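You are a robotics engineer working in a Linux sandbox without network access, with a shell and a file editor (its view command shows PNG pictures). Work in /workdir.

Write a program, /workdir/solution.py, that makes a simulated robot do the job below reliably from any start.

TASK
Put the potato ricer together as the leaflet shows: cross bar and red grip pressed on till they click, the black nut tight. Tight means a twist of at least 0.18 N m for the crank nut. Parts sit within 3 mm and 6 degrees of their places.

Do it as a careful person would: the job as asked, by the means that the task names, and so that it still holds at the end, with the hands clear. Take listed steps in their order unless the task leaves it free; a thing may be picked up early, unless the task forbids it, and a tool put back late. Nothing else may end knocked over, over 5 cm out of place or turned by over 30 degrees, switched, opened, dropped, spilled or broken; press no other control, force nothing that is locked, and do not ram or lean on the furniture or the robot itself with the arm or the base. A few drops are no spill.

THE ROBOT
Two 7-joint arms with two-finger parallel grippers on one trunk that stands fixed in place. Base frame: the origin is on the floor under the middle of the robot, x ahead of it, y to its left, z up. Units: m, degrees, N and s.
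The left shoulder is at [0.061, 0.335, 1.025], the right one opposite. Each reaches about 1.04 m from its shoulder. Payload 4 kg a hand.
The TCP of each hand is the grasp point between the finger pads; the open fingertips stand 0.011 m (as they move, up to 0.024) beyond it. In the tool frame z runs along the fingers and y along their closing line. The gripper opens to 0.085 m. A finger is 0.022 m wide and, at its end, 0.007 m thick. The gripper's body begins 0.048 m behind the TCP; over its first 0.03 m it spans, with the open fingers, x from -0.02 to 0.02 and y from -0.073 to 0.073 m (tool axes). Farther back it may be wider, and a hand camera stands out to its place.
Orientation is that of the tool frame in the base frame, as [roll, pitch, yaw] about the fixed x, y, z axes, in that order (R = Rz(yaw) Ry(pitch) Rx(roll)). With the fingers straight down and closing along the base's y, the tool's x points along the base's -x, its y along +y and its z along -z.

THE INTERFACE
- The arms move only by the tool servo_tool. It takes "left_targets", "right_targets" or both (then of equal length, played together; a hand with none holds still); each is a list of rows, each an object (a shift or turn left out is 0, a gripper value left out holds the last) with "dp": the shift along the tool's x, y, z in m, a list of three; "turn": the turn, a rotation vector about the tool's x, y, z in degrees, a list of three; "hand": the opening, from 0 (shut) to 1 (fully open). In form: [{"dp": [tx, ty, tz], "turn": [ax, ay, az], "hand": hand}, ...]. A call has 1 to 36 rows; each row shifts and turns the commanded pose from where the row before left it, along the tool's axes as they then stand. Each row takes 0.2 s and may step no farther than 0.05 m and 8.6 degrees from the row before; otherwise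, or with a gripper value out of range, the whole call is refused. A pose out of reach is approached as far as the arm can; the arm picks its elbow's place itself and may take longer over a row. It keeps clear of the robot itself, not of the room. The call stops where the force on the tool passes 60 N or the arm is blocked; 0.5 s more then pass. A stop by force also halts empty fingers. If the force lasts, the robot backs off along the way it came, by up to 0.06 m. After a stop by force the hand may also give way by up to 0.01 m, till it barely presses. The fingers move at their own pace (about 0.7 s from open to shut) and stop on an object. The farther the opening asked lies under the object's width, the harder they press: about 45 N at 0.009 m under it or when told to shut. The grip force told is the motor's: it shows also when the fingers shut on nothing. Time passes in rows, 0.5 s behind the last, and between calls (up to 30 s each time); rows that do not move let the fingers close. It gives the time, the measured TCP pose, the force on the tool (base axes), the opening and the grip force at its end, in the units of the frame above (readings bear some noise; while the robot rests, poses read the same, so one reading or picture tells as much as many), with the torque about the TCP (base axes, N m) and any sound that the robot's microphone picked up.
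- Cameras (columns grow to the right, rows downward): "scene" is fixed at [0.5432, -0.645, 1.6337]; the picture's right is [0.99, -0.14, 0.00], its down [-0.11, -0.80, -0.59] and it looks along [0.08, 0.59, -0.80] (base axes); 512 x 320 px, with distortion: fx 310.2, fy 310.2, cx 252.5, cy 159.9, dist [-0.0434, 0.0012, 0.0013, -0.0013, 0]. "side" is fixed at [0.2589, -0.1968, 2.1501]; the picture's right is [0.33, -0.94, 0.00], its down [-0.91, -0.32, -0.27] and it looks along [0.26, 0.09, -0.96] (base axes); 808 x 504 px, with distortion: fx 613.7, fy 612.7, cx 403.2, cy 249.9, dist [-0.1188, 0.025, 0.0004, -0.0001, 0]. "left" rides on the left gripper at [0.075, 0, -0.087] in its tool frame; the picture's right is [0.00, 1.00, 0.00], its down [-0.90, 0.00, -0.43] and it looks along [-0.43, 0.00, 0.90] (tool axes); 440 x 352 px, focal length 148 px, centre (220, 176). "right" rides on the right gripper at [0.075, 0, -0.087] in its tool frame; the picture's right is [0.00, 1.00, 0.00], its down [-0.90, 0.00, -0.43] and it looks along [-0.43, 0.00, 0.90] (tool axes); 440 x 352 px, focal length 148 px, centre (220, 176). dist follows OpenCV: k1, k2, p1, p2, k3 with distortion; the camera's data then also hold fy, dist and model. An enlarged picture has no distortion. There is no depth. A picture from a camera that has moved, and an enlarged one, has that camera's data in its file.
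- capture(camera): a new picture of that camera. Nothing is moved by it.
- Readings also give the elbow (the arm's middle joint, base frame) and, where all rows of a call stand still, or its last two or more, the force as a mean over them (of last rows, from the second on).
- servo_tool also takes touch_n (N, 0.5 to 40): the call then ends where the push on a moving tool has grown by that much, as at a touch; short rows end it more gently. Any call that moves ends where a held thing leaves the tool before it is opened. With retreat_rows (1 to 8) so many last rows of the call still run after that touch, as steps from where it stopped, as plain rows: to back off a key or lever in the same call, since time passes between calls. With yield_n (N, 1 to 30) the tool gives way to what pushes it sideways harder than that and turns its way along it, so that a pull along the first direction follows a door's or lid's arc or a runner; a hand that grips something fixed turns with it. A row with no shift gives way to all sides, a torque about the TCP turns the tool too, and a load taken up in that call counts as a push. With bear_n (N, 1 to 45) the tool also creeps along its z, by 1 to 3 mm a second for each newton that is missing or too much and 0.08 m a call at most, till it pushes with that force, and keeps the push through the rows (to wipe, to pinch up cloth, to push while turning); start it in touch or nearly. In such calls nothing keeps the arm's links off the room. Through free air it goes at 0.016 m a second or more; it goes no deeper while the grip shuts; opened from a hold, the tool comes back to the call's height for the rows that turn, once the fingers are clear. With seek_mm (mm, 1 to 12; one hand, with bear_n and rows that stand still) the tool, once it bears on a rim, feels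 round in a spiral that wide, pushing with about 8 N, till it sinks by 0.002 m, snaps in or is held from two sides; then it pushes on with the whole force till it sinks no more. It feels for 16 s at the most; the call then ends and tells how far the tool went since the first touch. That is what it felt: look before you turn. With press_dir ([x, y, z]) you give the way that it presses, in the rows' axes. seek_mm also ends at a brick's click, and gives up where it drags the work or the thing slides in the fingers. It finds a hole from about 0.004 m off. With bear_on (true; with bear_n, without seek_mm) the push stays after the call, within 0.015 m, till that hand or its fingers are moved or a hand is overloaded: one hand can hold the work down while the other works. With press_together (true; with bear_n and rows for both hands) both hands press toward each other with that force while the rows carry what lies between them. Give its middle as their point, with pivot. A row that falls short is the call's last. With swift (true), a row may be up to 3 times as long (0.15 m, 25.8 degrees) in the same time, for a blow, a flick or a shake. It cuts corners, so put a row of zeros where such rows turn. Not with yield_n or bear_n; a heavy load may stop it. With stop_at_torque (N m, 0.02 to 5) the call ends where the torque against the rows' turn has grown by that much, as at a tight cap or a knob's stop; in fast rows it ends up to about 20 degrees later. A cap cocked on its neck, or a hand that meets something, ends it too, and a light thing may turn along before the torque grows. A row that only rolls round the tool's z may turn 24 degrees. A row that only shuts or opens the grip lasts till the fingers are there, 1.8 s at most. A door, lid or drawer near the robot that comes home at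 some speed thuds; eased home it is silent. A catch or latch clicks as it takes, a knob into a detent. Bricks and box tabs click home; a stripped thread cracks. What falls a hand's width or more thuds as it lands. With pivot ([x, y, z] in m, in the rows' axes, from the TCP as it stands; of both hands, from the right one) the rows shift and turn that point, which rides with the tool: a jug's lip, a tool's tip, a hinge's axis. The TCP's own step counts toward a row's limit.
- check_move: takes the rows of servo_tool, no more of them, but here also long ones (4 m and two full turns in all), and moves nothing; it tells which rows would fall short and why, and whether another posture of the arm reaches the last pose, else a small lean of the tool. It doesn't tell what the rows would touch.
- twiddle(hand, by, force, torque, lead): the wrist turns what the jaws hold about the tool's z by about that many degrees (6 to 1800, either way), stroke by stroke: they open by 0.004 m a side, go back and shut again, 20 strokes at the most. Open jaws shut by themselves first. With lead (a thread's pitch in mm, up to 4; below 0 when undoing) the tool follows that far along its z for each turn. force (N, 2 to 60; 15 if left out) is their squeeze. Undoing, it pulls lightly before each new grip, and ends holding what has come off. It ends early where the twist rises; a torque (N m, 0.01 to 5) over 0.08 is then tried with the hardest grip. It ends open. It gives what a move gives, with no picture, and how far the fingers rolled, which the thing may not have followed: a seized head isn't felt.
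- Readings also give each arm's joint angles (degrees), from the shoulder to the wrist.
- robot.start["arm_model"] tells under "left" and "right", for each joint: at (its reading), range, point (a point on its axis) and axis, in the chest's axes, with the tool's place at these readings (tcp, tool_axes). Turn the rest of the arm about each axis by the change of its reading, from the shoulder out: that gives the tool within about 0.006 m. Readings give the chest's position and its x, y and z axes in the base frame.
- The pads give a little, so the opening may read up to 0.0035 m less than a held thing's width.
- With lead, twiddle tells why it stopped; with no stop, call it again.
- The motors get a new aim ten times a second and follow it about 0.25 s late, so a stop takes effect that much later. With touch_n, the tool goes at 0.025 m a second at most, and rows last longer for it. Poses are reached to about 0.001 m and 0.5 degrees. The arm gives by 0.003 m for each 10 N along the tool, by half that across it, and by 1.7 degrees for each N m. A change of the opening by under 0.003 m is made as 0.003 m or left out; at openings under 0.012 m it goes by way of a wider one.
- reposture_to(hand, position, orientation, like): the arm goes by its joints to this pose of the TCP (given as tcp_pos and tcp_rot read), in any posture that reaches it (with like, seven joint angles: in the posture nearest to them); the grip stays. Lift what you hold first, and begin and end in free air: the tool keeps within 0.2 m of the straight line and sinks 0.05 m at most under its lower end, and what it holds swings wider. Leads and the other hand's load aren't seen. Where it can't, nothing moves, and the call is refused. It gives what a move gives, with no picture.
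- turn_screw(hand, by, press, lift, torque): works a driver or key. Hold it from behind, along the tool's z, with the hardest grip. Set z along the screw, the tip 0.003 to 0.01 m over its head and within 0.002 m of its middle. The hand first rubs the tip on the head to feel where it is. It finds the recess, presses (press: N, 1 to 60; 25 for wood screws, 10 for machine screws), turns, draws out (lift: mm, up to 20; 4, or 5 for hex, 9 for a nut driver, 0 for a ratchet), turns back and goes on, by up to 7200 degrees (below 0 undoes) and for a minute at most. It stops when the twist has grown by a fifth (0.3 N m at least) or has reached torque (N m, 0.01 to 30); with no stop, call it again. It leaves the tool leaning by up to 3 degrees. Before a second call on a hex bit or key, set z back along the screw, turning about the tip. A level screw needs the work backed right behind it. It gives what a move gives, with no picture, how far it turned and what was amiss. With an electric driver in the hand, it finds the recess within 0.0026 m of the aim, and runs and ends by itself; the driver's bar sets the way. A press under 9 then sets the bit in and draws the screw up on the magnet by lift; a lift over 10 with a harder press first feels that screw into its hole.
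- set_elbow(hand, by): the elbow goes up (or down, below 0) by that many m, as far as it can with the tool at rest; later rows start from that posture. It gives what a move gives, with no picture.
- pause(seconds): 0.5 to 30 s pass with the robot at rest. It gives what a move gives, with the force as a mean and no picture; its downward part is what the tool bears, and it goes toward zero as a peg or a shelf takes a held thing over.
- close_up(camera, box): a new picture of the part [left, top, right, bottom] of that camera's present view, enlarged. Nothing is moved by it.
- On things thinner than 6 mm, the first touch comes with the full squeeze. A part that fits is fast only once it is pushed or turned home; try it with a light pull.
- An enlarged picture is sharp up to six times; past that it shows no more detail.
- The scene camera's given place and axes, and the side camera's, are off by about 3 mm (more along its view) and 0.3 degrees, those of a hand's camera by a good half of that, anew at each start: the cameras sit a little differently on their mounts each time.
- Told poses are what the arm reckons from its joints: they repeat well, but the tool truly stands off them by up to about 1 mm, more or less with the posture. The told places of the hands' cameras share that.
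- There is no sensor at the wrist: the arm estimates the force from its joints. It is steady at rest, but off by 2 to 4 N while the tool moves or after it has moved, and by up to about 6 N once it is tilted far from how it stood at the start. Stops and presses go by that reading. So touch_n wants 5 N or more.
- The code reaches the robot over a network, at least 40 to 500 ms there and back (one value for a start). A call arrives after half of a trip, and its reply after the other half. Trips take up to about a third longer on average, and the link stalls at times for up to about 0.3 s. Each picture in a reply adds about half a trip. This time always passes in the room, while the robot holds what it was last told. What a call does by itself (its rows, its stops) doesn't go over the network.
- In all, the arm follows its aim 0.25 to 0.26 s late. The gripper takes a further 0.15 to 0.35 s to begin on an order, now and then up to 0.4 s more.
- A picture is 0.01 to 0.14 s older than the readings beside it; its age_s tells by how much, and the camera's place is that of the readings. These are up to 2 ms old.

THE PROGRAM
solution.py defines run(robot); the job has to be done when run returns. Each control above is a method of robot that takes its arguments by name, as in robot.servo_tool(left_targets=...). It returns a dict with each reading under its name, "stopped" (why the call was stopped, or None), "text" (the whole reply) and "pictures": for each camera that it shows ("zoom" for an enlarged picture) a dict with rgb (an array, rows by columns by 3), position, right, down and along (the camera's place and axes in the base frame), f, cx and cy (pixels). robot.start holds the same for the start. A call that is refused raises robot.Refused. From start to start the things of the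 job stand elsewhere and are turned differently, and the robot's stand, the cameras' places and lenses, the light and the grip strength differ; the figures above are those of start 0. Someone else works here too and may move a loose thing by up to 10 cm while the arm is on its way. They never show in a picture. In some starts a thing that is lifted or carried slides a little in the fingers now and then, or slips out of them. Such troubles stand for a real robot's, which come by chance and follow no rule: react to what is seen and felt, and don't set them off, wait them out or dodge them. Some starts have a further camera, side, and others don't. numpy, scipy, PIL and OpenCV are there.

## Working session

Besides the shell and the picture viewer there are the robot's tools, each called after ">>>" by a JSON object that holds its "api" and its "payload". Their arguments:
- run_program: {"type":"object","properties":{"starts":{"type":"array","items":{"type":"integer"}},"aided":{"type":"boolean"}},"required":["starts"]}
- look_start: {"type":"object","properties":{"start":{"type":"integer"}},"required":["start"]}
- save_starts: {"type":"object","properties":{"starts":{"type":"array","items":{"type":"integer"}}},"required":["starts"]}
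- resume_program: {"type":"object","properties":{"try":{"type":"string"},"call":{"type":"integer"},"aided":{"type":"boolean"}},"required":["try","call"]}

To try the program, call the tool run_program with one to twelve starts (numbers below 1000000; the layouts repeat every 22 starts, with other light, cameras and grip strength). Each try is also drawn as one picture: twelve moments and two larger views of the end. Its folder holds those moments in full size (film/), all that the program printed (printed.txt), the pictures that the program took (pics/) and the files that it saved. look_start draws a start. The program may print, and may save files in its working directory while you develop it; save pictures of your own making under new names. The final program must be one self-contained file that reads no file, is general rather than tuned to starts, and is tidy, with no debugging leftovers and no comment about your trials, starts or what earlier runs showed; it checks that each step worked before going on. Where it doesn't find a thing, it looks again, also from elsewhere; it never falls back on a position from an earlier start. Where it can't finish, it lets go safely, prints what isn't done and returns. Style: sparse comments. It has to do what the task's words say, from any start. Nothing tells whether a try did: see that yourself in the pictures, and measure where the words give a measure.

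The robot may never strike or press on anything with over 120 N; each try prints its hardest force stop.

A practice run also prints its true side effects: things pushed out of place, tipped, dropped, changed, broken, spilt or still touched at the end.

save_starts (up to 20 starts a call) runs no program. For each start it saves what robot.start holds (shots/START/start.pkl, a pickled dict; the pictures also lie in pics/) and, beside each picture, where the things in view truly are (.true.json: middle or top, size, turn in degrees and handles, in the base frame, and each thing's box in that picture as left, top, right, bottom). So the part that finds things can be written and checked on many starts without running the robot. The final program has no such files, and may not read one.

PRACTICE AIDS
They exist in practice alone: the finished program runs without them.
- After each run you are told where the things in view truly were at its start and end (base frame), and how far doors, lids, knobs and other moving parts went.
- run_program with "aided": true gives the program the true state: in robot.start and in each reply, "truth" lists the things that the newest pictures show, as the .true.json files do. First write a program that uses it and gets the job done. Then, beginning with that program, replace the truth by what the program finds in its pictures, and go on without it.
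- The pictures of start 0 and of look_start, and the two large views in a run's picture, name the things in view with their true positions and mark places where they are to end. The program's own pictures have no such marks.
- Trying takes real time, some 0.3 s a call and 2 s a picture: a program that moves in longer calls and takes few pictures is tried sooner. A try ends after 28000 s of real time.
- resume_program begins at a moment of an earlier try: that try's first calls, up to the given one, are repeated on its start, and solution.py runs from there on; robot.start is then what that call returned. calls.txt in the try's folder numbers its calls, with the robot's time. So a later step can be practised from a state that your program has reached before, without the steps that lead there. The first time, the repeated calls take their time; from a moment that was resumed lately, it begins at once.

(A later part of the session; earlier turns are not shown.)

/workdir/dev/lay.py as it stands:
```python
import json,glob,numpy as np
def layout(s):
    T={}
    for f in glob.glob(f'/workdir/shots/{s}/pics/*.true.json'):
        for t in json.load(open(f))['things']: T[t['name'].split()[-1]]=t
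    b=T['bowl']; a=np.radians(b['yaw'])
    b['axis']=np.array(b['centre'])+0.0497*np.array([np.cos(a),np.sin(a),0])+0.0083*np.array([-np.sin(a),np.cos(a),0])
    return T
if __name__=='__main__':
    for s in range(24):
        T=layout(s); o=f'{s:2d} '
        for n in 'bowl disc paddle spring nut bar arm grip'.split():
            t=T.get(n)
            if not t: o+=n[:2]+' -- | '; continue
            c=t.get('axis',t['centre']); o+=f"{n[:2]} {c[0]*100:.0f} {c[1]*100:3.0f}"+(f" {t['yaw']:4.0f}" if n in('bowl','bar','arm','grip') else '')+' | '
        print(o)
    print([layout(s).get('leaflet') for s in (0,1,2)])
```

```bash
cd /workdir; sed -n 1,380p dev/src/60_job.py
```

```text
# ---------------------------------------------------------------- the job

LOOKOUTS = ((0.72, 0.36), (0.55, 0.10), (0.58, 0.56), (0.74, 0.14))
FEET = (30, 150, 270)
TIGHT = 0.26
RUN_DOWN = 2000
DRAW_UP = 180
PRESS = 0.008


class Job:
    def __init__(self, robot):
        self.rig = Rig(robot)
        self.hands = self.rig.hands
        self.places, self.fitted, self.leaflet, self.table_room = {}, [], None, None
        self.barred, self.doubted, self.shown = [], [], None
        self.clicks_before = self.wound = self.free_until = 0

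    # ------------------------------------------------------------ looking

    def things(self, *without):
        held = [hand.held[0] for hand in self.hands if hand.held]
        found = [(MODELS[name], T) for name, T in self.places.items() if name not in (*without, *held)]
        return found + ([self.leaflet] if self.leaflet else [])

    def beside(self, hand):
        other = self.rig.other(hand)
        return [(hand_model(5 * round(other.gap * 200)), other.tool)]

    def wide_views(self, hand):
        width, height = hand.lens.size
        return [hand.picture([x * width, 0.057 * height, (x + 0.568) * width, 0.625 * height]) for x in (0.216, 0.216 * (1 + hand.side))]

    def begin(self):
        for hand in self.hands:
            if not hand.can([hand.home]):
                hand.aim[3] += 360 * hand.side
            if hand.gap < 0.084:
                hand.jaws(FULL_GAP)
        waiting = self.hands
        for forward in (0.19, 0.12, 0.23):
            self.rig.move_both([shifted(hand.home, (forward, 0, 0)) for hand in self.hands])
            waiting = [hand for hand in waiting if not hand.calibrate()]
            if not waiting:
                break
        self.rig.move_both([hand.home for hand in self.hands])
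        for hand in self.hands:
            hand.restore_posture()

    def park(self, hand, *needed):
        """Takes a hand to its rest, or aside if the other one needs to get to poses near that."""
        goal = hand.aside if any(hand.side * T[1, 3] > 0.14 for T in needed) else hand.home
        if hand.miss(goal)[0] > 0.01 or hand.miss(goal)[1] > 5:
            self.travel(hand, goal)
            if goal is hand.home and not hand.held:
                hand.restore_posture()

    def innermost_first(self):
        return sorted(self.hands, key=lambda hand: hand.side * hand.tool[1, 3])

    def survey(self, wanted):
        """Finds the bowl and the loose parts, from more and more places until the wanted one has shown."""
        views = []
        for hand in self.innermost_first():
            self.park(hand)
        for hand in self.hands:
            views += self.wide_views(hand)
        for lookout, hand in [(None, None), *itertools.product(LOOKOUTS, self.hands)]:
            if hand:
                self.travel(hand, pose((lookout[0], lookout[1] * hand.side, 1.08), tool_axes(0, 22)))
                views += self.wide_views(hand)
            seen = wanted in self.interpret(views) and (wanted == 'bowl' or self.confirm(wanted))
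            if hand:
                self.park(hand)
            if seen:
                return
        raise Trouble(f'the {NAMES[wanted]} is nowhere to be seen')

    def confirm(self, name):
        """Checks a find in an enlarged picture of the camera that sees it best."""
        points = apply(self.places[name], MODELS[name].skin[::20])

        def merit(hand):
            eye = apply(hand.tool, hand.mount)
            return (1.2 - hand.hidden(hand.tool, points, self.things(name)).mean()) / norm(points[0] - eye)

        fit = self.identify(max(self.hands, key=merit), name)
        if fit:
            self.places[name] = fit.T
        return bool(fit)

    def interpret(self, views):
        survey = Survey(views)
        bowl = survey.bowl()
        if bowl is None:
            return []
        known = self.places.get('bowl', bowl)
        self.bowl_is_at(at_axis(bowl, known) if norm(bowl[:3, 3] - known[:3, 3]) < 0.005 else bowl)
        found = ['bowl', *self.fitted]
        for name in found:
            survey.strike(MODELS[name], self.places[name])
        self.leaflet, self.table_room = survey.leaflet() or self.leaflet, survey.inside
        if self.leaflet:
            survey.strike(*self.leaflet)
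        for name in RESTS:
            if name not in found and all(not hand.held or hand.held[0] != name for hand in self.hands):
                T = survey.part(name, [p for n, p in self.doubted if n == name])
                self.places.pop(name, None)
                if T is not None:
                    self.places[name] = T
                    survey.strike(MODELS[name], T)
                    found.append(name)
        return found

    def bowl_is_at(self, T):
        for name in self.fitted:
            self.places[name] = T @ inverse(self.places['bowl']) @ self.places[name]
        self.places['bowl'] = T

    def vantage(self, hand, tool, model, T, others, also=None):
        """A pose level with tool from which the camera sees a thing well and nearly from above, and also some points."""
        obstacles, middle = self.obstacles(hand), apply(T, model.middle)
        ahead, over, options = unit(yaw_of(tool)), at(middle - apply(tool, hand.mount), 0), []
        shifts = [over + x * ahead + y * np.cross(UP, ahead) for x in (-0.05, -0.025, 0, 0.025, 0.05) for y in (0, -0.035, 0.035)]
        for shift in shifts + [0 * over, 0.5 * over]:
            there = shifted(tool, shift)
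            eye = apply(there, hand.mount)
            points = apply(T, model.outline(T, eye, 0.02 if model.radius > 0.04 else 0.008)[0])
            hidden = hand.hidden(there, points, others).mean() + (0 if also is None else 0.3 * hand.hidden(there, also, []).mean())
            slant = norm((eye - middle)[:2]) / (eye - middle)[2]
            options.append((6 * hidden + 3 * slant ** 2 + 3 * norm(shift) + 0.3 * float(hand.strain(there)), there))
        for cost, there in sorted(options, key=lambda o: o[0]):
            if cost < np.inf and self.room(hand, obstacles, there) > 0.008:
                return there
        return tool

    def fit_loose(self, views, name, T, reach, turn):
        turns = [(UP, turn)] if PARTS[name].period or name == 'nut' or lies(T) else []
        return Fit(views, MODELS[name], T, level(reach), turns, self.things(name))

    def identify(self, hand, name):
        """The fit of a loose part near its known place, however it lies; None if it isn't there."""
        model, T = MODELS[name], self.places[name]
        middle = apply(T, model.middle)
        view = hand.look(middle, model.radius + 0.025)
        survey = Survey([view])
        for thing in self.things(name):
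            survey.strike(*thing)
        guesses = [T] + [found[0][1] for found in survey.candidates(name) if found]
        guesses += [turned(G, apply(G, model.middle), UP, 180) for G in guesses if name == 'crank' or lies(G)]
        fits = [self.fit_loose([view], name, G, 0.008, 15) for G in guesses]
        rates = [fit.score + 0.5 * survey.match(name, fit.T)[0] - 0.03 * (fit is not fits[0]) for fit in fits]
        fit = fits[int(np.argmax(rates))]
        if max(rates) > 0.47 and fit.score > 0.2:
            return fit
        self.doubted.append((name, middle))
        return None

    def inspect(self, hand, name, focus):
        """The pose of a loose part from close by, most exact around the focus."""
        model, T, fit = MODELS[name], self.places[name], self.identify(hand, name)
        if not fit:
            raise Trouble(f'the {NAMES[name]} is not where it was')
        same = model.radius > 0.04 and apart(fit.T, T)[1] < 20
        focus = apply(fit.T @ inverse(T), focus) if same else apply(fit.T, model.middle)
        return self.fit_loose(fit.views + [hand.look(focus, 0.03)], name, fit.T, 0.002, 3).T

    def track_bowl(self, hand):
        """Looks at the bowl and tells how far it has moved."""
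        T = self.places['bowl']
        view = hand.look(apply(T, (0, 0, 0.1)), 0.11)
        others = [(MODELS[name], self.places[name]) for name in self.fitted] + self.beside(hand)
        handle_shows = view.shows(apply(T, HANDLE_LINE), others).mean() > 0.4
        fit = Fit([view], MODELS['bowl'], T, level(0.012), [(UP, 5)] * bool(handle_shows), others, pivot=T[:3, 3])
        found = fit.T
        if fit.score < 0.3:
            found = Survey([hand.picture([0, 0, *hand.lens.size])]).bowl()
            if found is None:
                raise Trouble('the bowl is not where it was')
        self.bowl_is_at(found)
        return norm(found[:3, 3] - T[:3, 3]), view

    def target(self, name):
        """The model and the name of what a part goes onto."""
        under = {'disc': 'bowl', 'paddle': 'disc', 'grip': 'crank'}.get(name, 'paddle')
        return {'bowl': RIM_MODEL, 'paddle': SHAFT_MODEL}.get(under, MODELS[under]), under

    def sight(self, hand, name, tool):
        """Takes the hand to where it sees the place of a part, and measures that place."""
        model, under = self.target(name)
        for _ in range(3):
            others = [(MODELS[n], self.places[n]) for n in self.fitted if n != under]
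            before = self.places['bowl']
            seen = PIN_MODEL if name == 'grip' else model
            self.travel(hand, self.vantage(hand, tool, seen, self.places[under], others))
            moved, view = self.track_bowl(hand)
            if moved < 0.015:
                break
            tool = shifted(tool, self.places['bowl'][:3, 3] - before[:3, 3])
        others = [(MODELS[n], self.places[n]) for n in self.fitted if n != under]
        if name == 'crank':
            self.places[under] = Fit([view], MODELS[under], self.places[under], level(0.002), [(UP, 90)], others).T
        if name == 'grip':
            self.find_crank(hand, view)
            T = self.places[under]
            fit = Fit([hand.look(apply(T, (CRANK_RADIUS, 0, 0.02)), 0.02), view], model, T, level(0.003), [(UP, 3)], others)
        elif name == 'paddle':
            T = at_axis(self.places[under], self.places['bowl'])
            fit = Fit([hand.look(apply(T, (0, 0, 0.015)), 0.02), view], model, T, level(0.004))
        elif name != 'disc':
            fit = self.shaft_from(hand, others)
        else:
            return
        if fit.score < 0.12:
            raise Trouble(f'the {NAMES[under]} is not in its place')
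        self.places[under] = fit.T

    def shaft_from(self, hand, others):
        """The fit of the shaft's tip, which is told from its shadow by the topmost part around it."""
        top, T = self.fitted[-1], at_axis(self.places['paddle'], self.places['bowl'])
        view = hand.look(apply(T, (0, 0, 0.1)), 0.02)
        start = at_axis(self.places[top], T)
        around = Fit([view], MODELS[top], start, level(0.005), [(UP, 3)] * bool(PARTS[top].period), pivot=start[:3, 3])
        return Fit([view], SHAFT_MODEL, at_axis(T, around.T), level(0.0015), [(UP, 3)], others)

    def crank_from(self, view):
        """The pose of the crank, which may have turned any way, and a score. Its tip tells it from the cross bar."""
        hub, others = self.places['crank'][:3, 3], [(MODELS['nut'], self.places['nut'])]
        tip, offset = (MODELS['grip'], pose((CRANK_RADIUS, 0, 0.004))) if 'grip' in self.fitted else (PIN_MODEL, np.eye(4))
        found = []
        for yaw in range(0, 360, 30):
            end = Fit([view], tip, upright(hub, yaw) @ offset, [(unit(yaw), 0.003), (UP, 0.003)], [(UP, 16)], others, hub, 0)
            whole = Fit([view], MODELS['crank'], upright(hub, yaw_of(end.T)), level(0.002), [(UP, 2)], others, hub)
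            found.append((end.score * min(1, end.seen / 0.6) * (whole.score + 0.1), end, whole))
        _, end, whole = max(found, key=lambda f: f[0])
        return whole.T, end.score

    def find_crank(self, hand, view):
        T, score = self.crank_from(view)
        if score < 0.3:
            self.travel(hand, self.vantage(hand, hand.aimed(), RIM_MODEL, self.places['bowl'], []))
            T, score = max((T, score), self.crank_from(self.track_bowl(hand)[1]), key=lambda found: found[1])
        if score < 0.22:
            raise Trouble('the end of the crank is not to be seen')
        self.crank_is_at(T)

    def held_pose(self, hand, G):
        """Where the held part shows in the tool frame, searched from G, and how much better that fits."""
        model, sag, T = MODELS[hand.held[0]], PARTS[hand.held[0]].sag, hand.tool @ G
        pads = apply(hand.tool, (0, 0, 0.015))
        view = hand.look((apply(T, model.middle) + pads) / 2, min(model.radius + 0.008, 0.06))
        in_bowl = norm((pads - self.places['bowl'][:3, 3])[:2]) < 0.08
        view.blockers[-1:] = self.things(*['bowl'] * bool(in_bowl))
        x, y, z = hand.tool[:3, :3].T
        still = Fit([view], model, T, [(x, 0.0003), (y, 0.0003), (z, 0.0003)], [(y, 0.3)], pivot=pads)
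        ahead, starts = np.cross(y, UP), [T]
        if sag:
            starts.append(Fit([view], model, shifted(T, -sag / 2 * UP), [(UP, 0.7 * sag), (ahead, 0.003)], [(UP, 8)], pivot=pads, stiffness=0).T)
        fits = [Fit([view], model, S, [(ahead, 0.003), (y, 0.0008), (UP, 0.008)], [(y, 12)], pivot=pads, stiffness=0.05) for S in starts]
        fit = max(fits, key=lambda f: f.score + 0.06 * (f is fits[0]))
        return (inverse(hand.tool) @ fit.T, fit.score - still.score) if fit.score > 0.2 and fit.seen > 0.25 else (G, 0)

    # ------------------------------------------------------------ moving

    def obstacles(self, hand):
        return Obstacles(self.things() + self.beside(hand))

    def room(self, hand, obstacles, tool, gap=0.0):
        room = obstacles.room(tool, max(gap, hand.gap))
        if hand.held:
            name, T = hand.held[0], tool @ hand.held[1]
            slid = (obstacles.part_room(name, shifted(T, -sag * UP)) for sag in np.arange(0, PARTS[name].sag + 0.001, 0.02))
            room = min(room, *slid, apply(T, MODELS[name].corners)[:, 2].min() - TABLE)
        return room

    def travel(self, hand, goal, gap=None, within=0.002):
        """Goes to a pose by the lowest route that is clear, and above all loose parts if it is long."""
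        obstacles, here = self.obstacles(hand), hand.aimed()
        ends = [self.room(hand, obstacles, T, gap or 0) for T in (here, goal)]
        tops = [apply(T, MODELS[n].corners)[:, 2].max() for n, T in self.places.items()
                if n not in ('bowl', *self.fitted) and not (hand.held and hand.held[0] == n)]
        hang = (here[2, 3] - apply(here @ hand.held[1], MODELS[hand.held[0]].corners)[:, 2].min()) if hand.held else 0
        far = norm((goal - here)[:2, 3]) > 0.13
        lowest = max(tops + [TABLE]) + max(hang, 0.028) + 0.012 if far else 0
        routes = [[goal]] if min(here[2, 3], goal[2, 3]) >= lowest else []
        for height in np.arange(max(lowest, min(here[2, 3], goal[2, 3])), 1.2, 0.025):
            up, over = (hand.pulled_in(shifted(T, UP * max(height - T[2, 3], 0))) for T in (here, goal))
            half = (hand.coordinates(up) + hand.coordinates(over)) / 2
            routes.append([up, hand.pulled_in(pose(half[:3], tool_axes(*half[3:]))), over, goal])
        best = (np.inf, None)
        for k, route in enumerate(routes):
            cost = 0.05 * k
            for point in hand.course(route, 0.015, 8)[1:]:
                T = pose(point[:3], tool_axes(*point[3:]))
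                room = self.room(hand, obstacles, T, gap or 0)
                wish = min(0.02, *(spare - 0.002 + 0.15 * norm((T - end)[:2, 3]) for spare, end in zip(ends, (here, goal))))
                blocked = room < min(wish, 0.003) - 0.001 or norm(T[:3, 3] - WRIST * T[:3, 2] - hand.shoulder) > REACH + 0.008
                cost += np.inf if blocked else (max(wish - room, 0) / 0.008) ** 2
                if cost >= best[0]:
                    break
            else:
                best = (cost, route)
        if best[1] is None:
            raise Trouble(f'the {hand.name} hand has no free way')
        hand.move(*best[1], gap=gap, within=within)

    def let_go(self, hand, name, T):
        """Opens the fingers and lifts them clear of the part that now stands at T."""
        hand.held, self.places[name] = None, T
        hand.jaws(hand.gap + 0.013)
        self.withdraw(hand, name)

    def withdraw(self, hand, name):
        tops = [apply(self.places[n], MODELS[n].corners)[:, 2].max() for n in (self.fitted if name in self.fitted else [name])]
        here, obstacles = hand.aimed(), self.obstacles(hand)
        height = max(max(tops) + 0.04 - here[2, 3], 0.01)
        ways = [UP * height, here[:3, 2] * height / here[2, 2]]
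        way = max(ways, key=lambda w: min(obstacles.room_along(shifted(here, w / 3), hand.gap, w * 2 / 3), 0.004)
                  - float(hand.strain(shifted(here, w)) == np.inf))
        hand.move(shifted(here, way), within=0.005)

    # ------------------------------------------------------------ the steps

    def seat(self, name, yaw):
        """The pose of a part on the assembly, with a yaw as near to the given one as it may have."""
        under = self.places[self.target(name)[1]]
        if name in ('bar', 'crank'):
            yaw += wrap(yaw_of(self.places['bowl' if name == 'bar' else 'paddle']) - yaw, 180)
        return upright(at(apply(under, (CRANK_RADIUS * (name == 'grip'), 0, 0)), PARTS[name].seat), yaw)

    def seats(self, name):
        if name == 'paddle':
            handy = bearing(self.places['bowl'][:3, 3] - self.hands[0].shoulder)
            return [(self.seat(name, handy + a), (wrap(a, 180) / 40) ** 2) for a in HEADINGS]
        if name in ('bar', 'crank'):
            first = yaw_of(self.seat(name, 0))
            return [(self.seat(name, first + a), 0) for a in (0, 180)]
        return [(self.seat(name, a), 0) for a in HEADINGS]

    def planner(self, name):
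        return Planner(self.hands, name, self.things(name), self.seats(name), self.barred)

    def reach_for(self, name):
        """Plans a move, and looks at the part from close by until the plan suits what it sees."""
        for _ in range(12):
            T = self.places[name]
            move, final = self.planner(name).plan(T, self.table_room)
            hand, tool, gap = move.hand, move.grasp.tool, move.grasp.width + SPREAD
            above, end = shifted(tool, move.approach), move.goal @ inverse(T) @ tool
            self.park(self.rig.other(hand), hand.tool, tool, end)
            if not hand.can([above, tool, above, shifted(end, UP * (PARTS[name].entry + 0.01 - PARTS[name].seat if final else 0.03)), end]):
                if hand.flipped():
                    self.park(hand)
                else:
                    self.barred.append((hand, tool))
                continue
            hand.gap, was = gap, hand.gap
            lookout = self.vantage(hand, above, MODELS[name], T, self.things(name))
            hand.gap = was
            self.travel(hand, lookout, gap)
            seen = self.places[name] = self.inspect(hand, name, tool[:3, 3])
            tool = seen @ inverse(T) @ tool
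            distance, angle = apart(seen, T)
            if (distance < 0.015 and angle < 20 and hand.strain(tool) < np.inf
                    and Obstacles(self.things(name)).room_along(tool, gap, move.approach) > 0.002):
                return move._replace(grasp=move.grasp._replace(tool=tool)), final
        raise Trouble(f'no hand can get at the {NAMES[name]}')

    def take(self, name, move):
        hand, (tool, width, exact), T = move.hand, move.grasp, self.places[name]
        self.travel(hand, shifted(tool, move.approach), within=0.001)
        blocked = hand.feel(-move.approach, 10) and hand.miss(tool)[0] > 0.004
        if not blocked:
            hand.move(tool, within=0.001)
            hand.jaws(0)
        if blocked or not min(width, PARTS[name].width) - 0.0045 < hand.gap < width + 0.004:
            self.barred.append((hand, tool))
            hand.jaws(width + SPREAD)
            hand.move(shifted(tool, move.approach))
```

```bash
cd /workdir; sed -n 381,720p dev/src/60_job.py
```

```text
            raise Trouble(f"the fingers {'touched something above' if blocked else 'missed'} the {NAMES[name]}")
        G = inverse(hand.tool) @ T
        G[1, 3] = (inverse(tool) @ T)[1, 3]
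        hand.held = (name, G)
        self.shown = self.held_pose(hand, G)[0]
        if norm(move.slide):
            hand.move(shifted(hand.aimed(), 0.002 * UP))
            if hand.feel(move.slide, 9):
                raise Trouble(f'the {NAMES[name]} is caught')
        hand.move(shifted(hand.aimed(), 0.025 * UP), within=0.005)

    def follow_slide(self, hand):
        """Takes account of how the held part has slid in the fingers."""
        name, G = hand.held
        shown, gain = self.held_pose(hand, self.shown)
        if gain > 0.06:
            hand.held, self.shown = (name, shown @ inverse(self.shown) @ G), shown

    def set_down(self, hand, goal):
        name = hand.held[0]
        self.travel(hand, shifted(goal @ inverse(hand.held[1]), 0.02 * UP))
        self.follow_slide(hand)
        hand.move(shifted(goal @ inverse(hand.held[1]), 0.008 * UP))
        hand.feel(-0.018 * UP, 6)
        self.let_go(hand, name, goal)

    def insert(self, hand, goal):
        name, part = hand.held[0], PARTS[hand.held[0]]
        rise = part.entry - part.seat

        def height():
            return (hand.tool @ hand.held[1])[2, 3] - part.seat

        for attempt in range(3):
            lift = max(rise + 0.012, 0.858 - part.seat)
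            self.sight(hand, name, hand.pulled_in(shifted(goal @ inverse(hand.held[1]), (lift + part.sag) * UP)))
            goal = self.seat(name, yaw_of(goal))
            self.follow_slide(hand)
            tool = goal @ inverse(hand.held[1])
            hand.move(shifted(tool, lift * UP), shifted(tool, (rise + 0.004) * UP), within=0.0005)
            free = hand.force
            hand.feel(-(rise + 0.009) * UP)
            for _ in range(4):
                before = height()
                if before < part.slack:
                    break
                hand.bear(10, seek_mm=3)
                hand.ease(free)
                if height() > part.slack:
                    hand.feel(-(height() + 0.005) * UP, 9)
                if height() > before - 0.0015:
                    break
            if height() < part.slack:
                self.follow_slide(hand)
            if height() < part.slack:
                drag = at((hand.tool - tool)[:3, 3], 0)
                self.bowl_is_at(shifted(self.places['bowl'], drag))
                return shifted(goal, drag), free
            hand.move(shifted(hand.aimed(), (lift - height()) * UP), within=0.004)
        raise Trouble(f'the {NAMES[name]} does not go on')

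    def press_home(self, name):
        """Presses on the top of the bar's hub or of the grip with the fingertips until it clicks."""
        if self.rig.clicks > self.clicks_before:
            return
        gap, height = 0.015 if name == 'bar' else 0.0, MODELS[name].corners[:, 2].max()

        def on_top(heading, tilt):
            return pinch(self.places[name][:3, 3], self.places[name][2, 3] + height, heading, tilt, gap, corner=0.009)

        _, hand, heading, tilt = min(((h.strain(shifted(on_top(a, t), 0.03 * UP)) + (t / 12) ** 2 + sum(h.miss(on_top(a, t)) * np.array([10, 0.02])), h, a, t)
                                      for h in self.hands for a in HEADINGS for t in TILTS), key=lambda o: o[0])
        self.park(self.rig.other(hand))
        if hand.miss(on_top(heading, tilt))[0] > 0.1:
            self.sight(hand, name, shifted(on_top(heading, tilt), 0.045 * UP))
            self.places[name] = self.seat(name, yaw_of(self.places[name]))
        tool = on_top(heading, tilt)
        self.travel(hand, shifted(tool, 0.033 * UP), gap)
        hand.move(shifted(tool, 0.006 * UP), within=0.0007)
        free = hand.force
        hand.feel(-0.012 * UP)
        for force in (22, 32, 40, 45):
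            if self.rig.clicks == self.clicks_before:
                hand.bear(force, 6)
        if self.rig.clicks == self.clicks_before:
            hand.feel(-0.003 * UP, 9)
        hand.ease(free)
        hand.move(shifted(tool, 0.033 * UP), within=0.004)
        if self.rig.clicks == self.clicks_before:
            raise Trouble(f'the {NAMES[name]} does not click')

    def put_on(self, name):
        for _ in range(5):
            move, final = self.reach_for(name)
            hand = move.hand
            self.take(name, move)
            if final:
                self.clicks_before = self.rig.clicks
                T, free = self.insert(hand, move.goal)
                hand.bear(18 if name in ('bar', 'grip') else 8)
                hand.ease(free)
                self.fitted.append(name)
                self.let_go(hand, name, T)
                return
            self.set_down(hand, move.goal)
        raise Trouble(f'the {NAMES[name]} cannot be brought into a handy pose')

    # ------------------------------------------------------------ the nut

    def on_nut(self, heading, tilt):
        return pinch(self.places['nut'][:3, 3], TIGHT_NUT + 0.0025, heading, tilt, PARTS['nut'].width)

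    def post(self, direction):
        """The pose in which shut fingers stand in the way of the crank's pin."""
        return pinch(self.places['nut'][:3, 3] + 0.066 * unit(direction), PARTS['crank'].seat + 0.0105, direction + 180, 62, 0, corner=0.009)

    def sweep(self, hand, obstacles):
        """The tilt and the range of headings in which a hand turns the nut best, with a merit."""
        best = (-np.inf, 0, 0, 0)
        facing = bearing(self.places['nut'][:3, 3] - hand.shoulder)
        for tilt in (0, 7, 14, 21, 28, 35):
            run = []
            for heading in facing + np.arange(-130, 131, 10):
                tool = self.on_nut(heading, tilt)
                fine = hand.strain(shifted(tool, 0.01 * UP)) < 3 and obstacles.room(tool, 0.045) > 0.012
                run = run + [heading] if fine else []
                if run:
                    best = max(best, (min(run[-1] - run[0], 200) - tilt, tilt, run[0], run[-1]))
        return best

    def around_nut(self, *extra):
        axis = self.places['nut'][:2, 3]
        return Obstacles(self.things('crank') + list(extra), lambda p: (norm(p[:, :2] - axis) > 0.05) & (p[:, 2] > 0.85))

    def turning_pair(self, hands):
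        """The hand that turns the nut, and the direction in which the other one stops the crank."""
        options, around = [], Obstacles(self.things('crank'))
        for hand in hands:
            other = self.rig.other(hand)
            for offset in (-15, 0, 15, 30, 45, 60):
                direction = bearing(other.shoulder - self.places['nut'][:3, 3]) - offset * other.side
                tool, ahead = self.post(direction), (yaw_of(self.places['crank']) - direction) % 360
                if 25 < ahead < 335 and other.strain(tool) < 3 and around.room(tool, 0) > 0.008:
                    merit = self.sweep(hand, self.around_nut((hand_model(0), tool)))[0]
                    options.append((merit - 0.3 * abs(offset - 25) - 2 * max(70 - ahead, 0), hand, direction))
        merit, hand, direction = max(options, key=lambda o: o[0], default=(-np.inf, None, None))
        if merit == -np.inf:
            raise Trouble('the hands cannot both get at the crank')
        return hand, direction

    def over_nut(self, hand):
        """Measures the nut and the crank with a hand's own camera."""
        _, tilt, low, high = self.sweep(hand, self.around_nut(*self.beside(hand)))
        tool = hand.pulled_in(shifted(self.on_nut((low + high) / 2, tilt), 0.045 * UP))
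        end = apply(self.places['crank'], ring(12, 20, x=72) / 1000)
        hand.jaws(0.045)
        self.travel(hand, self.vantage(hand, tool, MODELS['nut'], self.places['nut'], [], end))
        _, view = self.track_bowl(hand)
        T = self.places['nut']
        fit = Fit([hand.look(apply(T, (0, 0, 0.015)), 0.025)], MODELS['nut'], T, level(0.004), [(UP, 15)], stiffness=0.005)
        if fit.score < 0.2:
            raise Trouble('the nut is not on its stud')
        self.places['nut'] = fit.T
        self.crank_is_at(upright(at(fit.T[:3, 3], PARTS['crank'].seat), yaw_of(self.places['crank'])))
        self.find_crank(hand, view)

    def crank_is_at(self, T):
        if 'grip' in self.fitted:
            self.places['grip'] = T @ inverse(self.places['crank']) @ self.places['grip']
        self.places['crank'] = T

    def down_to_nut(self, hand, heading, tilt):
        self.travel(hand, hand.pulled_in(shifted(self.on_nut(heading, tilt), 0.035 * UP)), 0.045)
        hand.move(shifted(self.on_nut(heading, tilt), 0.022 * UP), within=0.001)
        if hand.feel(-0.022 * UP, 10) and hand.miss(self.on_nut(heading, tilt))[0] > 0.004:
            raise Trouble('the fingers touched something above the nut')

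    def swing(self, hand, heading, tilt, pace=8.0, press=0.0):
        """Turns the hand about the nut by at most pace degrees a row, aiming lower than the nut by press."""
        count = int(np.ceil(abs(heading - hand.aim[3]) / pace))
        poses = [self.on_nut(h, tilt) for h in np.linspace(hand.aim[3], heading, count + 1)]
        poses = [shifted(T, press * (T[:3, 2] - UP) / 2) for T in poses]
        hand.follow(poses, turn=pace + 0.5, **({'swift': True} if pace > 8 else {}))

    def swing_limit(self, hand, heading, tilt):
        """How far toward a heading the arm can turn about the nut in its present posture."""
        ends = np.linspace(heading, hand.aim[3], 2 + int(abs(heading - hand.aim[3]) / 12))
        return next((end for end in ends if hand.can([self.on_nut(h, tilt) for h in np.linspace(hand.aim[3], end, 5)])), hand.aim[3])

    def grasp_nut(self, hand):
        hand.jaws(0)
        if not 0.024 < hand.gap < 0.033:
            hand.jaws(0.045)
            raise Trouble('the fingers missed the nut')

    def tighten(self):
        """One hand turns the nut while the other stops the crank; the push on that hand measures the twist."""
        hand, _ = self.turning_pair(self.hands)
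        stop = self.rig.other(hand)
        self.park(stop)
        self.over_nut(hand)
        _, direction = self.turning_pair([hand])
        post, back = self.post(direction), 0.05 * unit(direction) + 0.03 * UP
        _, tilt, low, high = self.sweep(hand, self.around_nut((hand_model(0), post)))
        self.down_to_nut(hand, (low + high) / 2, tilt)
        self.travel(stop, shifted(post, back), 0)
        stop.move(post, within=0.001)
        low, high = (self.swing_limit(hand, end, tilt) for end in (low, high))
        self.wound = self.free_until = self.wound - (yaw_of(self.places['crank']) - direction - 10) % 360
        self.crank_is_at(upright(self.places['crank'][:3, 3], direction + 10))
        if high - low < 30:
            raise Trouble(f'the {hand.name} hand has no room to turn the nut')
        limit, twists = max(self.wound, RUN_DOWN) + 900, [0]
        while (min(twists) < TIGHT or self.wound < self.free_until + DRAW_UP) and self.wound < limit:
            twists = self.stroke(hand, stop, tilt, low, high, unit(direction - 80), twists[-1])
        stop.move(shifted(post, back))
        self.withdraw(hand, 'nut')
        self.places['nut'][2, 3] = TIGHT_NUT
        self.park(stop)
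        if np.median(twists) < 0.2:
            raise Trouble('the nut does not get tight')

    def stroke(self, hand, stop, tilt, low, high, tangent, twist):
        """Turns the nut through the sweep, or until the twist is high, and gives the twists on the way.

        While the nut runs free, the hand presses on it: that brakes the paddle, so the crank gets clamped
        square on its drive. The nut may drag as it seats, so only a stroke that is hard from its start shows it tight.
        """
        self.swing(hand, high, tilt, 23)
        hand.move(self.on_nut(high, tilt), within=0.001)
        free, twists, press = stop.force, [], PRESS * (twist < 0.2)
        self.grasp_nut(hand)
        while hand.aim[3] > low + 5 and max(twists, default=0) < TIGHT + 0.07:
            step = min(max(RUN_DOWN - self.wound, 30) if twist < 0.12 else 20, hand.aim[3] - low)
            self.swing(hand, hand.aim[3] - step, tilt, 8 if step <= 30 else 16 if tilt else 23, press)
            self.wound, twist = self.wound + step, (stop.force - free) @ tangent * CRANK_RADIUS
            twists.append(twist)
            if twist < 0.12 and self.wound - step < max(self.free_until + 1, RUN_DOWN):
                self.free_until = self.wound
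        if press:
            self.swing(hand, hand.aim[3], tilt)
        hand.jaws(0.042)
        return twists

    def turn_crank(self, yaws, within):
        """Turns the crank by its tight nut to the nearest of the yaws."""
        hand = max(self.hands, key=lambda h: self.sweep(h, self.around_nut())[0] - 100 * norm((h.tool - self.places['nut'])[:3, 3]))
        self.park(self.rig.other(hand))
        for _ in range(6):
            self.over_nut(hand)
            angle = min((wrap(yaw - yaw_of(self.places['crank'])) for yaw in yaws), key=abs)
            if abs(angle) < within:
                return
            _, tilt, low, high = self.sweep(hand, self.around_nut(*self.beside(hand)))
            angle = np.clip(angle, low - high, high - low)
            self.down_to_nut(hand, (low + high - angle) / 2, tilt)
            angle = self.swing_limit(hand, hand.aim[3] + angle, tilt) - hand.aim[3]
            self.grasp_nut(hand)
            self.swing(hand, hand.aim[3] + angle, tilt)
            hand.jaws(0.042)
            self.crank_is_at(turned(self.places['crank'], self.places['crank'][:3, 3], UP, angle))
            self.withdraw(hand, 'nut')
        raise Trouble('the crank does not turn to its place')

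    def crank_over_foot(self):
        """Pressing on the crank's pin tips the bowl unless the pin is above a foot."""
        yaws = [yaw_of(self.places['bowl']) + foot for foot in FEET]
        self.turn_crank([yaw for yaw in yaws if abs(wrap(yaw - 180)) < 125], 12)

    # ------------------------------------------------------------ the whole

    def make_safe(self):
        """Puts down what is held and takes the hands out of the way."""
        for hand in self.innermost_first():
            hand.sync()
            if hand.held:
                self.follow_slide(hand)
                name, T = hand.held[0], hand.tool @ hand.held[1]
                R = min((spin(UP, a) @ R for R, _ in RESTS[name] for a in range(0, 360, 5)), key=lambda R: np.abs(R - T[:3, :3]).sum())
                goals = [shifted(resting(name, R), spot) for spot in self.planner(name).spots(self.table_room, T[:3, 3])]
                self.set_down(hand, min(goals, key=lambda G: hand.strain(G @ inverse(hand.held[1]))))
            elif hand.gap < 0.035 and hand.miss(hand.home)[0] > 0.01:
                hand.jaws(hand.gap + 0.013)
            self.park(hand)

    @staticmethod
    def lower_and_leave(hand):
        if hand.held:
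            hand.feel((TABLE - hand.tool[2, 3]) * UP, 6)
            hand.held = None
        hand.jaws(hand.gap + 0.013)
        hand.move(hand.pulled_in(shifted(hand.aimed(), max(1.0 - hand.tool[2, 3], 0.01) * UP)), within=0.01)

    def steps(self):
        steps = []
        for name in PARTS:
            steps.append((f'put on the {NAMES[name]}', name, functools.partial(self.put_on, name)))
            if name in ('bar', 'grip'):
                steps.append((f'press the {NAMES[name]} home', None, functools.partial(self.press_home, name)))
            if name == 'nut':
                steps += [('tighten the nut', None, self.tighten), ('turn the crank over a foot', None, self.crank_over_foot)]
        return steps + [('turn the crank away from the handle', 'bowl', lambda: self.turn_crank([yaw_of(self.places['bowl'])], 2))]

    def attempt(self, name, action):
        self.barred, trouble = [], None
        for attempt in range(10):
            try:
                if trouble:
                    print(f'Trying again: {trouble}.')
                    self.make_safe()
                if trouble or name or any(hand.flipped() for hand in self.hands):
                    self.survey(name or 'bowl')
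                return action()
            except Trouble as error:
                trouble = error
        raise trouble

    def run(self):
        steps = self.steps()
        try:
            self.begin()
            while steps:
                self.attempt(*steps[0][1:])
                steps.pop(0)
            print('The potato ricer is put together.')
        except Trouble as trouble:
            print(f"Gave up, since {trouble}. Not done: {', '.join(step[0] for step in steps)}.")
        try:
            self.make_safe()
        except Trouble as trouble:
            print(f'The hands are not back at rest: {trouble}.')
            for hand in self.hands:
                with contextlib.suppress(Trouble):
                    self.lower_and_leave(hand)


def run(robot):
    Job(robot).run()
```

```bash
cd /workdir; ls runs/041_start12 runs/041_start14 runs/041_start7 | grep -i -E "spring|:" | head -60; cat dev/debug.py; cat dev/lib.py; cat dev/x4.py
```

```text
runs/041_start12:
dbg_013_ident_spring.jpg
dbg_013_ident_spring.pkl
dbg_014_insp_spring.jpg
dbg_014_insp_spring.pkl
dbg_015_held_spring.jpg
dbg_015_held_spring.pkl
dbg_026_ident_spring.jpg
dbg_026_ident_spring.pkl
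dbg_027_NOident_spring.jpg
dbg_027_NOident_spring.pkl
runs/041_start14:
dbg_013_ident_spring.jpg
dbg_013_ident_spring.pkl
dbg_014_insp_spring.jpg
dbg_014_insp_spring.pkl
dbg_015_held_spring.jpg
dbg_015_held_spring.pkl
dbg_038_NOident_spring.jpg
dbg_038_NOident_spring.pkl
dbg_039_ident_spring.jpg
dbg_039_ident_spring.pkl
dbg_040_NOident_spring.jpg
dbg_040_NOident_spring.pkl
runs/041_start7:
dbg_013_ident_spring.jpg
dbg_013_ident_spring.pkl
dbg_014_insp_spring.jpg
dbg_014_insp_spring.pkl
dbg_015_held_spring.jpg
dbg_015_held_spring.pkl
dbg_028_ident_spring.jpg
dbg_028_ident_spring.pkl
dbg_029_NOident_spring.jpg
dbg_029_NOident_spring.pkl


# ======== debug wrapper (not in the final program)
import time as _time, pickle as _pickle, sys as _sys, traceback as _tb
np.set_printoptions(precision=4, suppress=True, linewidth=200)
_D = dict(t=0, truth={}, n=0, calls=0, fits=[], depth=0)
_LOG = open('log.txt', 'w', buffering=1)
def _log(*a): _LOG.write(' '.join(str(x) for x in (f"[{_D['t']:.0f}|{_D['calls']}]", *a)).replace('np.float64', '') + '\n')
_print = print
def print(*a): _print(f"[{_D['t']:.0f}]", *a); _log('!!', *a, *[h.joints.round() for h in _D['job'].hands])
def _tp(n):
    t = _D['truth'].get({'crank': 'arm'}.get(n, n))
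    if not t: return None
    c = np.array(t['centre']); y = t['yaw']
    if n == 'bowl': c = c + 0.0497 * unit(y) + 0.009 * unit(y + 90)
    return c, y, t['tilt'], t['foot_top_z']
def _err(n, T):
    t = _tp(n)
    if not t: return ''
    m = T[:3, 3] if n == 'bowl' else apply(T, MODELS[n].middle)
    return f"err {((m - t[0]) * 1000).round(1)[:2 if n == 'bowl' else 3]} yaw {wrap(yaw_of(T) - t[1]):.1f} tilt {lean_of(T):.1f}/{t[2]} z {t[3]}"
_read = Rig.read
def _r(self, reply):
    _read(self, reply); _D['t'] = reply.get('time_s', _D['t'])
    for t in reply.get('truth') or []: _D['truth'][t['name'].split()[-1]] = t
    for h in self.hands:
        if h.name + '_ft_torque' in reply: h.torque = reply[h.name + '_ft_torque']
    extra = [l for l in reply['text'].splitlines() if l.startswith(('heard', 'the left tool went', 'the right tool went'))]
    extra += [l[:150] for l in reply['text'].splitlines() if 'out of reach' in l]
    if reply['stopped'] and 'as much as was asked' not in reply['stopped']: extra.append(reply['stopped'][:110])
    if extra: _log('   *', ' | '.join(extra))
Rig.read = _r
_finit = Fit.__init__
def _f(self, views, model, T, *a, **k):
    _finit(self, views, model, T, *a, **k); _D['fits'].append(self)
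Fit.__init__ = _f
def _shot(tag, fit):
    ims = []
    for v in fit.views:
        im = np.ascontiguousarray(v.rgb[..., ::-1]).copy()
        P = apply(fit.T, fit.model.outline(fit.T, v.eye, 5 / v.f)[0]); P = P[v.shows(P, fit.others)]
        for u in v.project(P): cv2.circle(im, (int(round(u[0])), int(round(u[1]))), 0, (0, 255, 0), -1)
        cv2.putText(im, f"{_D['t']:.0f} {tag} {fit.score:.2f}", (3, 340), 0, 0.5, (0, 0, 255), 1); ims.append(im)
    _D['n'] += 1
    cv2.imwrite(f"dbg_{_D['n']:03d}_{tag}.jpg", np.hstack(ims[:2]))
    _pickle.dump(dict(views=[dict(rgb=v.rgb, position=v.eye, right=v.axes[0], down=v.axes[1], along=v.axes[2], f=v.f, cx=v.centre[0] + .5, cy=v.centre[1] + .5) for v in fit.views[:2]],
                      T=fit.T, start=fit.start, score=fit.score, truth=dict(_D['truth']), hands=[(h.tool, h.gap, h.held) for h in _D['job'].hands], places=dict(_D['job'].places), fitted=list(_D['job'].fitted)), open(f"dbg_{_D['n']:03d}_{tag}.pkl", 'wb'))
def _wrap(cls, name, after=None, before=None):
    if not hasattr(cls, name): return
    f = getattr(cls, name)
    def g(self, *a, **k):
        n0 = len(_D['fits']); _D['depth'] += 1
        if before: before(self, *a, **k)
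        try:
            r = f(self, *a, **k)
            if after: after(self, r, _D['fits'][n0:], *a, **k)
            return r
        except Trouble:
            if len(_D['fits']) > n0 and name in ('inspect', 'sight', 'over_nut', 'track_bowl', 'verify'): _shot('FAIL' + name, _D['fits'][-1]); _log('fail', name, [round(x.score, 2) for x in _D['fits'][n0:]][-6:])
            raise
        finally:
            _D['depth'] -= 1
            if not _D['depth']: _D['fits'].clear()
    setattr(cls, name, g)
def _ang(T): return tool_angles(T[:3, :3], 0).round()
def _a_insp(s, r, F, hand, name, *a):
    f = F[-1]; _shot('insp_' + name, f); _log('  inspect', name, round(f.score, 2), f'seen {f.seen:.2f}', _err(name, r))
def _a_bowl(s, r, F, hand):
    _log(f'  bowl moved {r[0] * 1000:.1f} score {F[0].score:.2f}', _err('bowl', s.places['bowl']))
    if F[0].score < .35: _shot('bowl', F[0])
def _a_sight(s, r, F, hand, name, *a):
    u = s.target(name)[1]; _shot('sight_' + name, F[-1]); _log('  sight', u, f'{F[-1].score:.2f} seen {F[-1].seen:.2f} d', ((F[-1].T - F[-1].start)[:2, 3] * 1000).round(1), _err(u, s.places[u]))
def _a_held(s, r, F, hand, G):
    n = hand.held[0]; _shot('held_' + n, F[-1]); D = r[0] @ inverse(hand.held[1]); m = apply(hand.held[1], MODELS[n].middle)
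    _log('  held', n, f'{F[-1].score:.2f} gain {r[1]:.2f} gap {hand.gap} d', ((apply(D, m) - m) * 1000).round(1), f'rot {np.degrees(np.arcsin(D[0, 2])):.1f} | nominal', _err(n, hand.tool @ hand.held[1]))
def _a_plan(s, r, F, T, *a):
    m = r[0]; _log('plan', s.name, m.hand.name, f'cost {m.cost:.1f}', 'FINAL' if r[1] else 'stage', m.grasp.tool[:3, 3].round(3), _ang(m.grasp.tool), '->', m.goal[:3, 3].round(3), _ang(m.goal @ inverse(T) @ m.grasp.tool), 'slide', m.slide[:2].round(2))
def _a_feel(s, r, F, shift, force=7):
    if s.held or r: _log(f'   feel {r} f', s.force.round(1), f'h {((s.tool @ s.held[1])[2, 3] - PARTS[s.held[0]].seat) * 1000:.1f}' if s.held else s.tool[:3, 3])
def _a_bear(s, r, F, force, *a, **k):
    _log(f'   bear {force} {k} f', s.force.round(1), f'h {((s.tool @ s.held[1])[2, 3] - PARTS[s.held[0]].seat) * 1000:.1f}' if s.held else s.tool[:3, 3])
def _a_move(s, r, F, *poses, gap=None, within=0.002):
    if within < 0.0008: _log('   aligned', ((s.tool - poses[-1])[:3, 3] * 1000).round(2), f'{s.miss(poses[-1])[1]:.2f}deg')
def _a_interp(s, r, F, views):
    if _D['t'] > 20: _log('truth', {n: (t['centre'], t['yaw'], t['tilt']) for n, t in _D['truth'].items() if n not in s.fitted and n not in ('leaflet', 'bowl')})
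    _log('survey', len(views), {n: (s.places[n][:2, 3].round(3).tolist(), round(yaw_of(s.places[n])), round(lean_of(s.places[n]))) for n in r if n not in s.fitted})
def _rel():
    n, c = _tp('nut'), _tp('crank')
    return f"nut-crank {wrap(n[1] - c[1]):.0f} crank {c[1]:.0f} nz {n[3][0]}" if n and c else ''
def _b_grasp(s, hand): _D['free'] = s.rig.other(hand).force
def _a_swing(s, r, F, hand, heading, tilt, pace=8.0, press=0):
    if press: _D["pf"] = hand.force
    if hand.gap < .033 and 'free' in _D and s.wound >= RUN_DOWN and 'grip' not in s.fitted:
        o = s.rig.other(hand); d = o.force - _D['free']; tw = d @ unit(bearing(o.tool[:3, 3] - s.places['nut'][:3, 3]) - 80) * .072
        _log(f'   swing w{s.wound:.0f} {hand.aim[3]:.0f} t{tilt} twist {tw:.2f}', d.round(1), 'tq', round(hand.torque[2], 2), 'f', hand.force.round(1), _yaws())
def _a_stroke(s, r, F, hand, stop, *a): _D['twist'] = r[-1]; _log(f'  stroke wound {s.wound:.0f}', np.round(r, 2), 'post after', (stop.force - _D['free']).round(1), _D.pop('pf', ''), _yaws())
_wrap(Job, 'grasp_nut', None, _b_grasp); _wrap(Job, 'stroke', _a_stroke)
def _a_crank(s, r, F, view):
    r = r[0]; k = next(i for i, f in enumerate(F) if f.T is r); _shot('crank', F[k - 1]); _log('  crank', f'{F[k - 1].score:.2f} {F[k].score:.2f} ends', sorted([round(f.score, 2) for f in F[::2]])[::-1][:4], _err('crank', r))
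_wrap(Job, 'crank_from', _a_crank)
def _a_nut(s, r, F, hand):
    F = [f for f in F if f.model is MODELS['nut']]
    _shot('nut', F[-1]); _log('  nut', hand.name, f'{F[-1].score:.2f}', _err('nut', s.places['nut']), 'crank', round(yaw_of(s.places['crank']), 1), _err('crank', s.places['crank']))
def _a_ident(s, r, F, hand, name):
    F = [f for f in F if len(f.others)]
    _log('  ident', hand.name, name, sorted([round(f.score, 2) for f in F])[::-1][:4], (f'{r.score:.2f} seen {r.seen:.2f} ' + _err(name, r.T)) if r else 'NO')
    if not r or r.views[0].eye[2] > 1.1: _shot(('ident_' if r else 'NOident_') + name, r or F[0])
_wrap(Job, 'identify', _a_ident)
_wrap(Job, 'inspect', _a_insp); _wrap(Job, 'track_bowl', _a_bowl); _wrap(Job, 'sight', _a_sight); _wrap(Job, 'held_pose', _a_held)
_wrap(Planner, 'plan', _a_plan); _wrap(Hand, 'feel', _a_feel); _wrap(Hand, 'bear', _a_bear); _wrap(Hand, 'move', _a_move)
_wrap(Job, 'interpret', _a_interp); _wrap(Job, 'swing', _a_swing); _wrap(Job, 'over_nut', _a_nut)
_wrap(Job, 'turning_pair', lambda s, r, F, *a: _log('pair', r[0].name, round(r[1])))
_wrap(Hand, 'restore_posture', lambda s, r, F: np.abs(_D['j'] - s.joints).max() > 1 and _log('  * repostured', s.name, _D['j'].round(), s.joints.round(), s.miss(s.home)), lambda s: _D.update(j=s.joints))
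_wrap(Hand, 'calibrate', lambda s, r, F: _log('calib', s.name, round(F[0].score, 2), (s.mount * 1000).round(1)))
_wrap(Hand, 'can', lambda s, r, F, *a: r or _log('   cannot', s.name, a[0][-1][:3, 3], _ang(a[0][-1])))
class _Proxy:
    def __init__(s, robot, start): s.r, s.start, s.Refused = robot, start, robot.Refused
    def __getattr__(s, n):
        def call(**k):
            _D['calls'] += 1; return getattr(s.r, n)(**k)
        return call
def _snap(job, name, action):
    _D['step'] = _D.get('step', -1) + 1
    keep = ('mount', 'lens_axes', 'aim', 'shoulder', 'tool', 'gap', 'joints', 'force')
    st = dict(step=_D['step'], calls=_D['calls'], start=job.rig.robot.start, clicks=job.rig.clicks, hands=[{k: getattr(h, k) for k in keep} for h in job.hands],
              job={k: v for k, v in vars(job).items() if k in ('places', 'fitted', 'wound', 'clicks_before', 'doubted')},
              leaflet=job.leaflet and (job.leaflet[0].corners, job.leaflet[1]), table=job.table_room and job.table_room.__self__.table)
    _pickle.dump(st, open(f"state_{_D['step']}_{_D['calls']}.pkl", 'wb')); _log('STEP', _D['step'], name)
_wrap(Job, 'attempt', None, _snap)
def _yaws():
    p, c, n, b = (_tp(k) for k in ('paddle', 'crank', 'nut', 'bowl'))
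    return f"c-p {wrap(c[1] - p[1], 180):.0f} n-p {wrap(n[1] - p[1]):.0f} c-b {wrap(c[1] - b[1]):.0f} n {n[0][:2]} {n[3][0]} tilt {c[2]}" if p and c and n else ''
def run(robot):
    st = RESUME and _pickle.load(open(RESUME, 'rb'))
    job = _D['job'] = Job(_Proxy(robot, st['start'] if st else robot.start))
    if st:
        for h, v in zip(job.hands, st['hands']): vars(h).update(v)
        vars(job).update(st['job']); job.rig.clicks = st['clicks']; _D.update(calls=st['calls'], step=st['step'] - 1)
        job.leaflet = st['leaflet'] and (Model(plain=[st['leaflet'][0] * 1000]), st['leaflet'][1])
        sv = Survey.__new__(Survey); sv.table = st['table']; job.table_room = sv.inside
        job.begin = lambda: None
    job.steps = lambda f=job.steps: f()[st['step'] if st else 0:STOP_AFTER or None]
    if 'experiment' in globals(): experiment(job)
    try: job.run()
    except Exception: _tb.print_exc(file=_sys.stdout); _tb.print_exc(file=_LOG)
    print(_yaws(), 'clicks', job.rig.clicks, 'twist', round(_D.get('twist', 0), 2), 'cpu', round(_time.process_time()))
import glob,sys,pickle,json,time
for f in sorted(glob.glob('/workdir/dev/src/*.py')): exec(compile(open(f).read(),f,'exec'))
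np.set_printoptions(precision=4, suppress=True, linewidth=170)
sys.path.insert(0,'/workdir/dev')
from tools import load,row,col,show
from lay import layout
def draw(v,model,T,im=None,c=(0,255,0),s=1,others=()):
    if im is None: im=cv2.resize(v.rgb[...,::-1],None,fx=s,fy=s,interpolation=cv2.INTER_CUBIC)
    P,_=model.outline(T,v.eye,4/v.f/s); P=apply(T,P); P=P[v.shows(P,others)]
    for u in (v.project(P)+.5)*s-.5: cv2.circle(im,(int(round(u[0])),int(round(u[1]))),0 if s<2 else 1,c,-1)
    return im
def label(im,t,y=12): cv2.putText(im,t,(3,y),0,0.42,(0,0,255),1); return im
def grid(ims,n): return col([row(ims[i:i+n]) for i in range(0,len(ims),n)])
def tname(t):
    if isinstance(t,list): t={x['name'].split()[-1]:x for x in t}
    t=dict(t)
    if 'arm' in t: t['crank']=t.pop('arm')
    return t
def tpose(n,t):
    c=np.array(t['centre']); y=t['yaw']; z=t['foot_top_z'][0]
    if n=='bowl': return upright(at(c+0.0497*unit(y)+0.0083*unit(y+90),TABLE),y)
    if n=='crank': return upright(at(c-0.0345*unit(y),z),y)
    if n=='grip' and t['tilt']>45:
        R=spin(UP,y)@spin([0,1,0],-t['tilt']); return pose(c-R[:,2]*0.0195,R)
    return upright(at(c,z),y)
def experiment(job):
    Job.target = lambda s, name: (RIM_MODEL, 'bowl')
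    rng = np.random.default_rng(1)
    def drop(name):
        for _ in range(4):
            move, final = job.reach_for(name); hand = move.hand
            job.take(name, move)
            if not final:
                job.set_down(hand, move.goal); continue
            here = hand.aimed(); p0 = _tp(name)[0]
            z = max(PARTS[name].entry + 0.012, 0.866) + PARTS[name].sag - (here @ hand.held[1])[2, 3]
            up = hand.pulled_in(shifted(here, z * UP))
            job.travel(hand, up)
            axis = job.places['bowl'][:3, 3]
            d = at(axis - up[:3, 3], 0); d /= norm(d)
            if norm((axis - up[:3, 3])[:2]) < 0.25: d = np.cross(UP, d) * np.sign(np.cross(UP, d) @ at(np.array([0.62, 0.33 * hand.side, 0]) - up[:3, 3], 0))
            job.travel(hand, hand.pulled_in(shifted(up, -0.045 * d)))
            course = hand.course([hand.pulled_in(shifted(up, 0.045 * d))], 0.03)
            rows = hand.rows(course); rows[0]['hand'] = (hand.gap + 0.012) / FULL_GAP
            hand.aim = course[-1]; hand.held = None
            hand.play(rows + [{}] * 4)
            job.park(hand); job.wide_views(hand)
            t = _tp(name); _log('DROPPED', name, 'from', round(z + .025, 3), 'moved', (t[0] - p0)[:2].round(3), 'tilt', t[2], 'z', t[3], 'yaw', t[1])
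            return t[2]
    def run():
        job.begin(); alive = ['crank', 'bar', 'nut', 'disc', 'spring', 'paddle']
        for r in range(3):
            for name in list(alive):
                try:
                    job.barred = []; job.survey(name); tilt = drop(name)
                    if tilt is None or tilt > 20 and name in ('crank', 'bar', 'disc') or tilt > 150: alive.remove(name)
                except Trouble as e:
                    _log('DROPPED trouble', name, e)
                    if 'slipped' not in str(e): alive.remove(name)
                    job.make_safe()
    job.run = run
```

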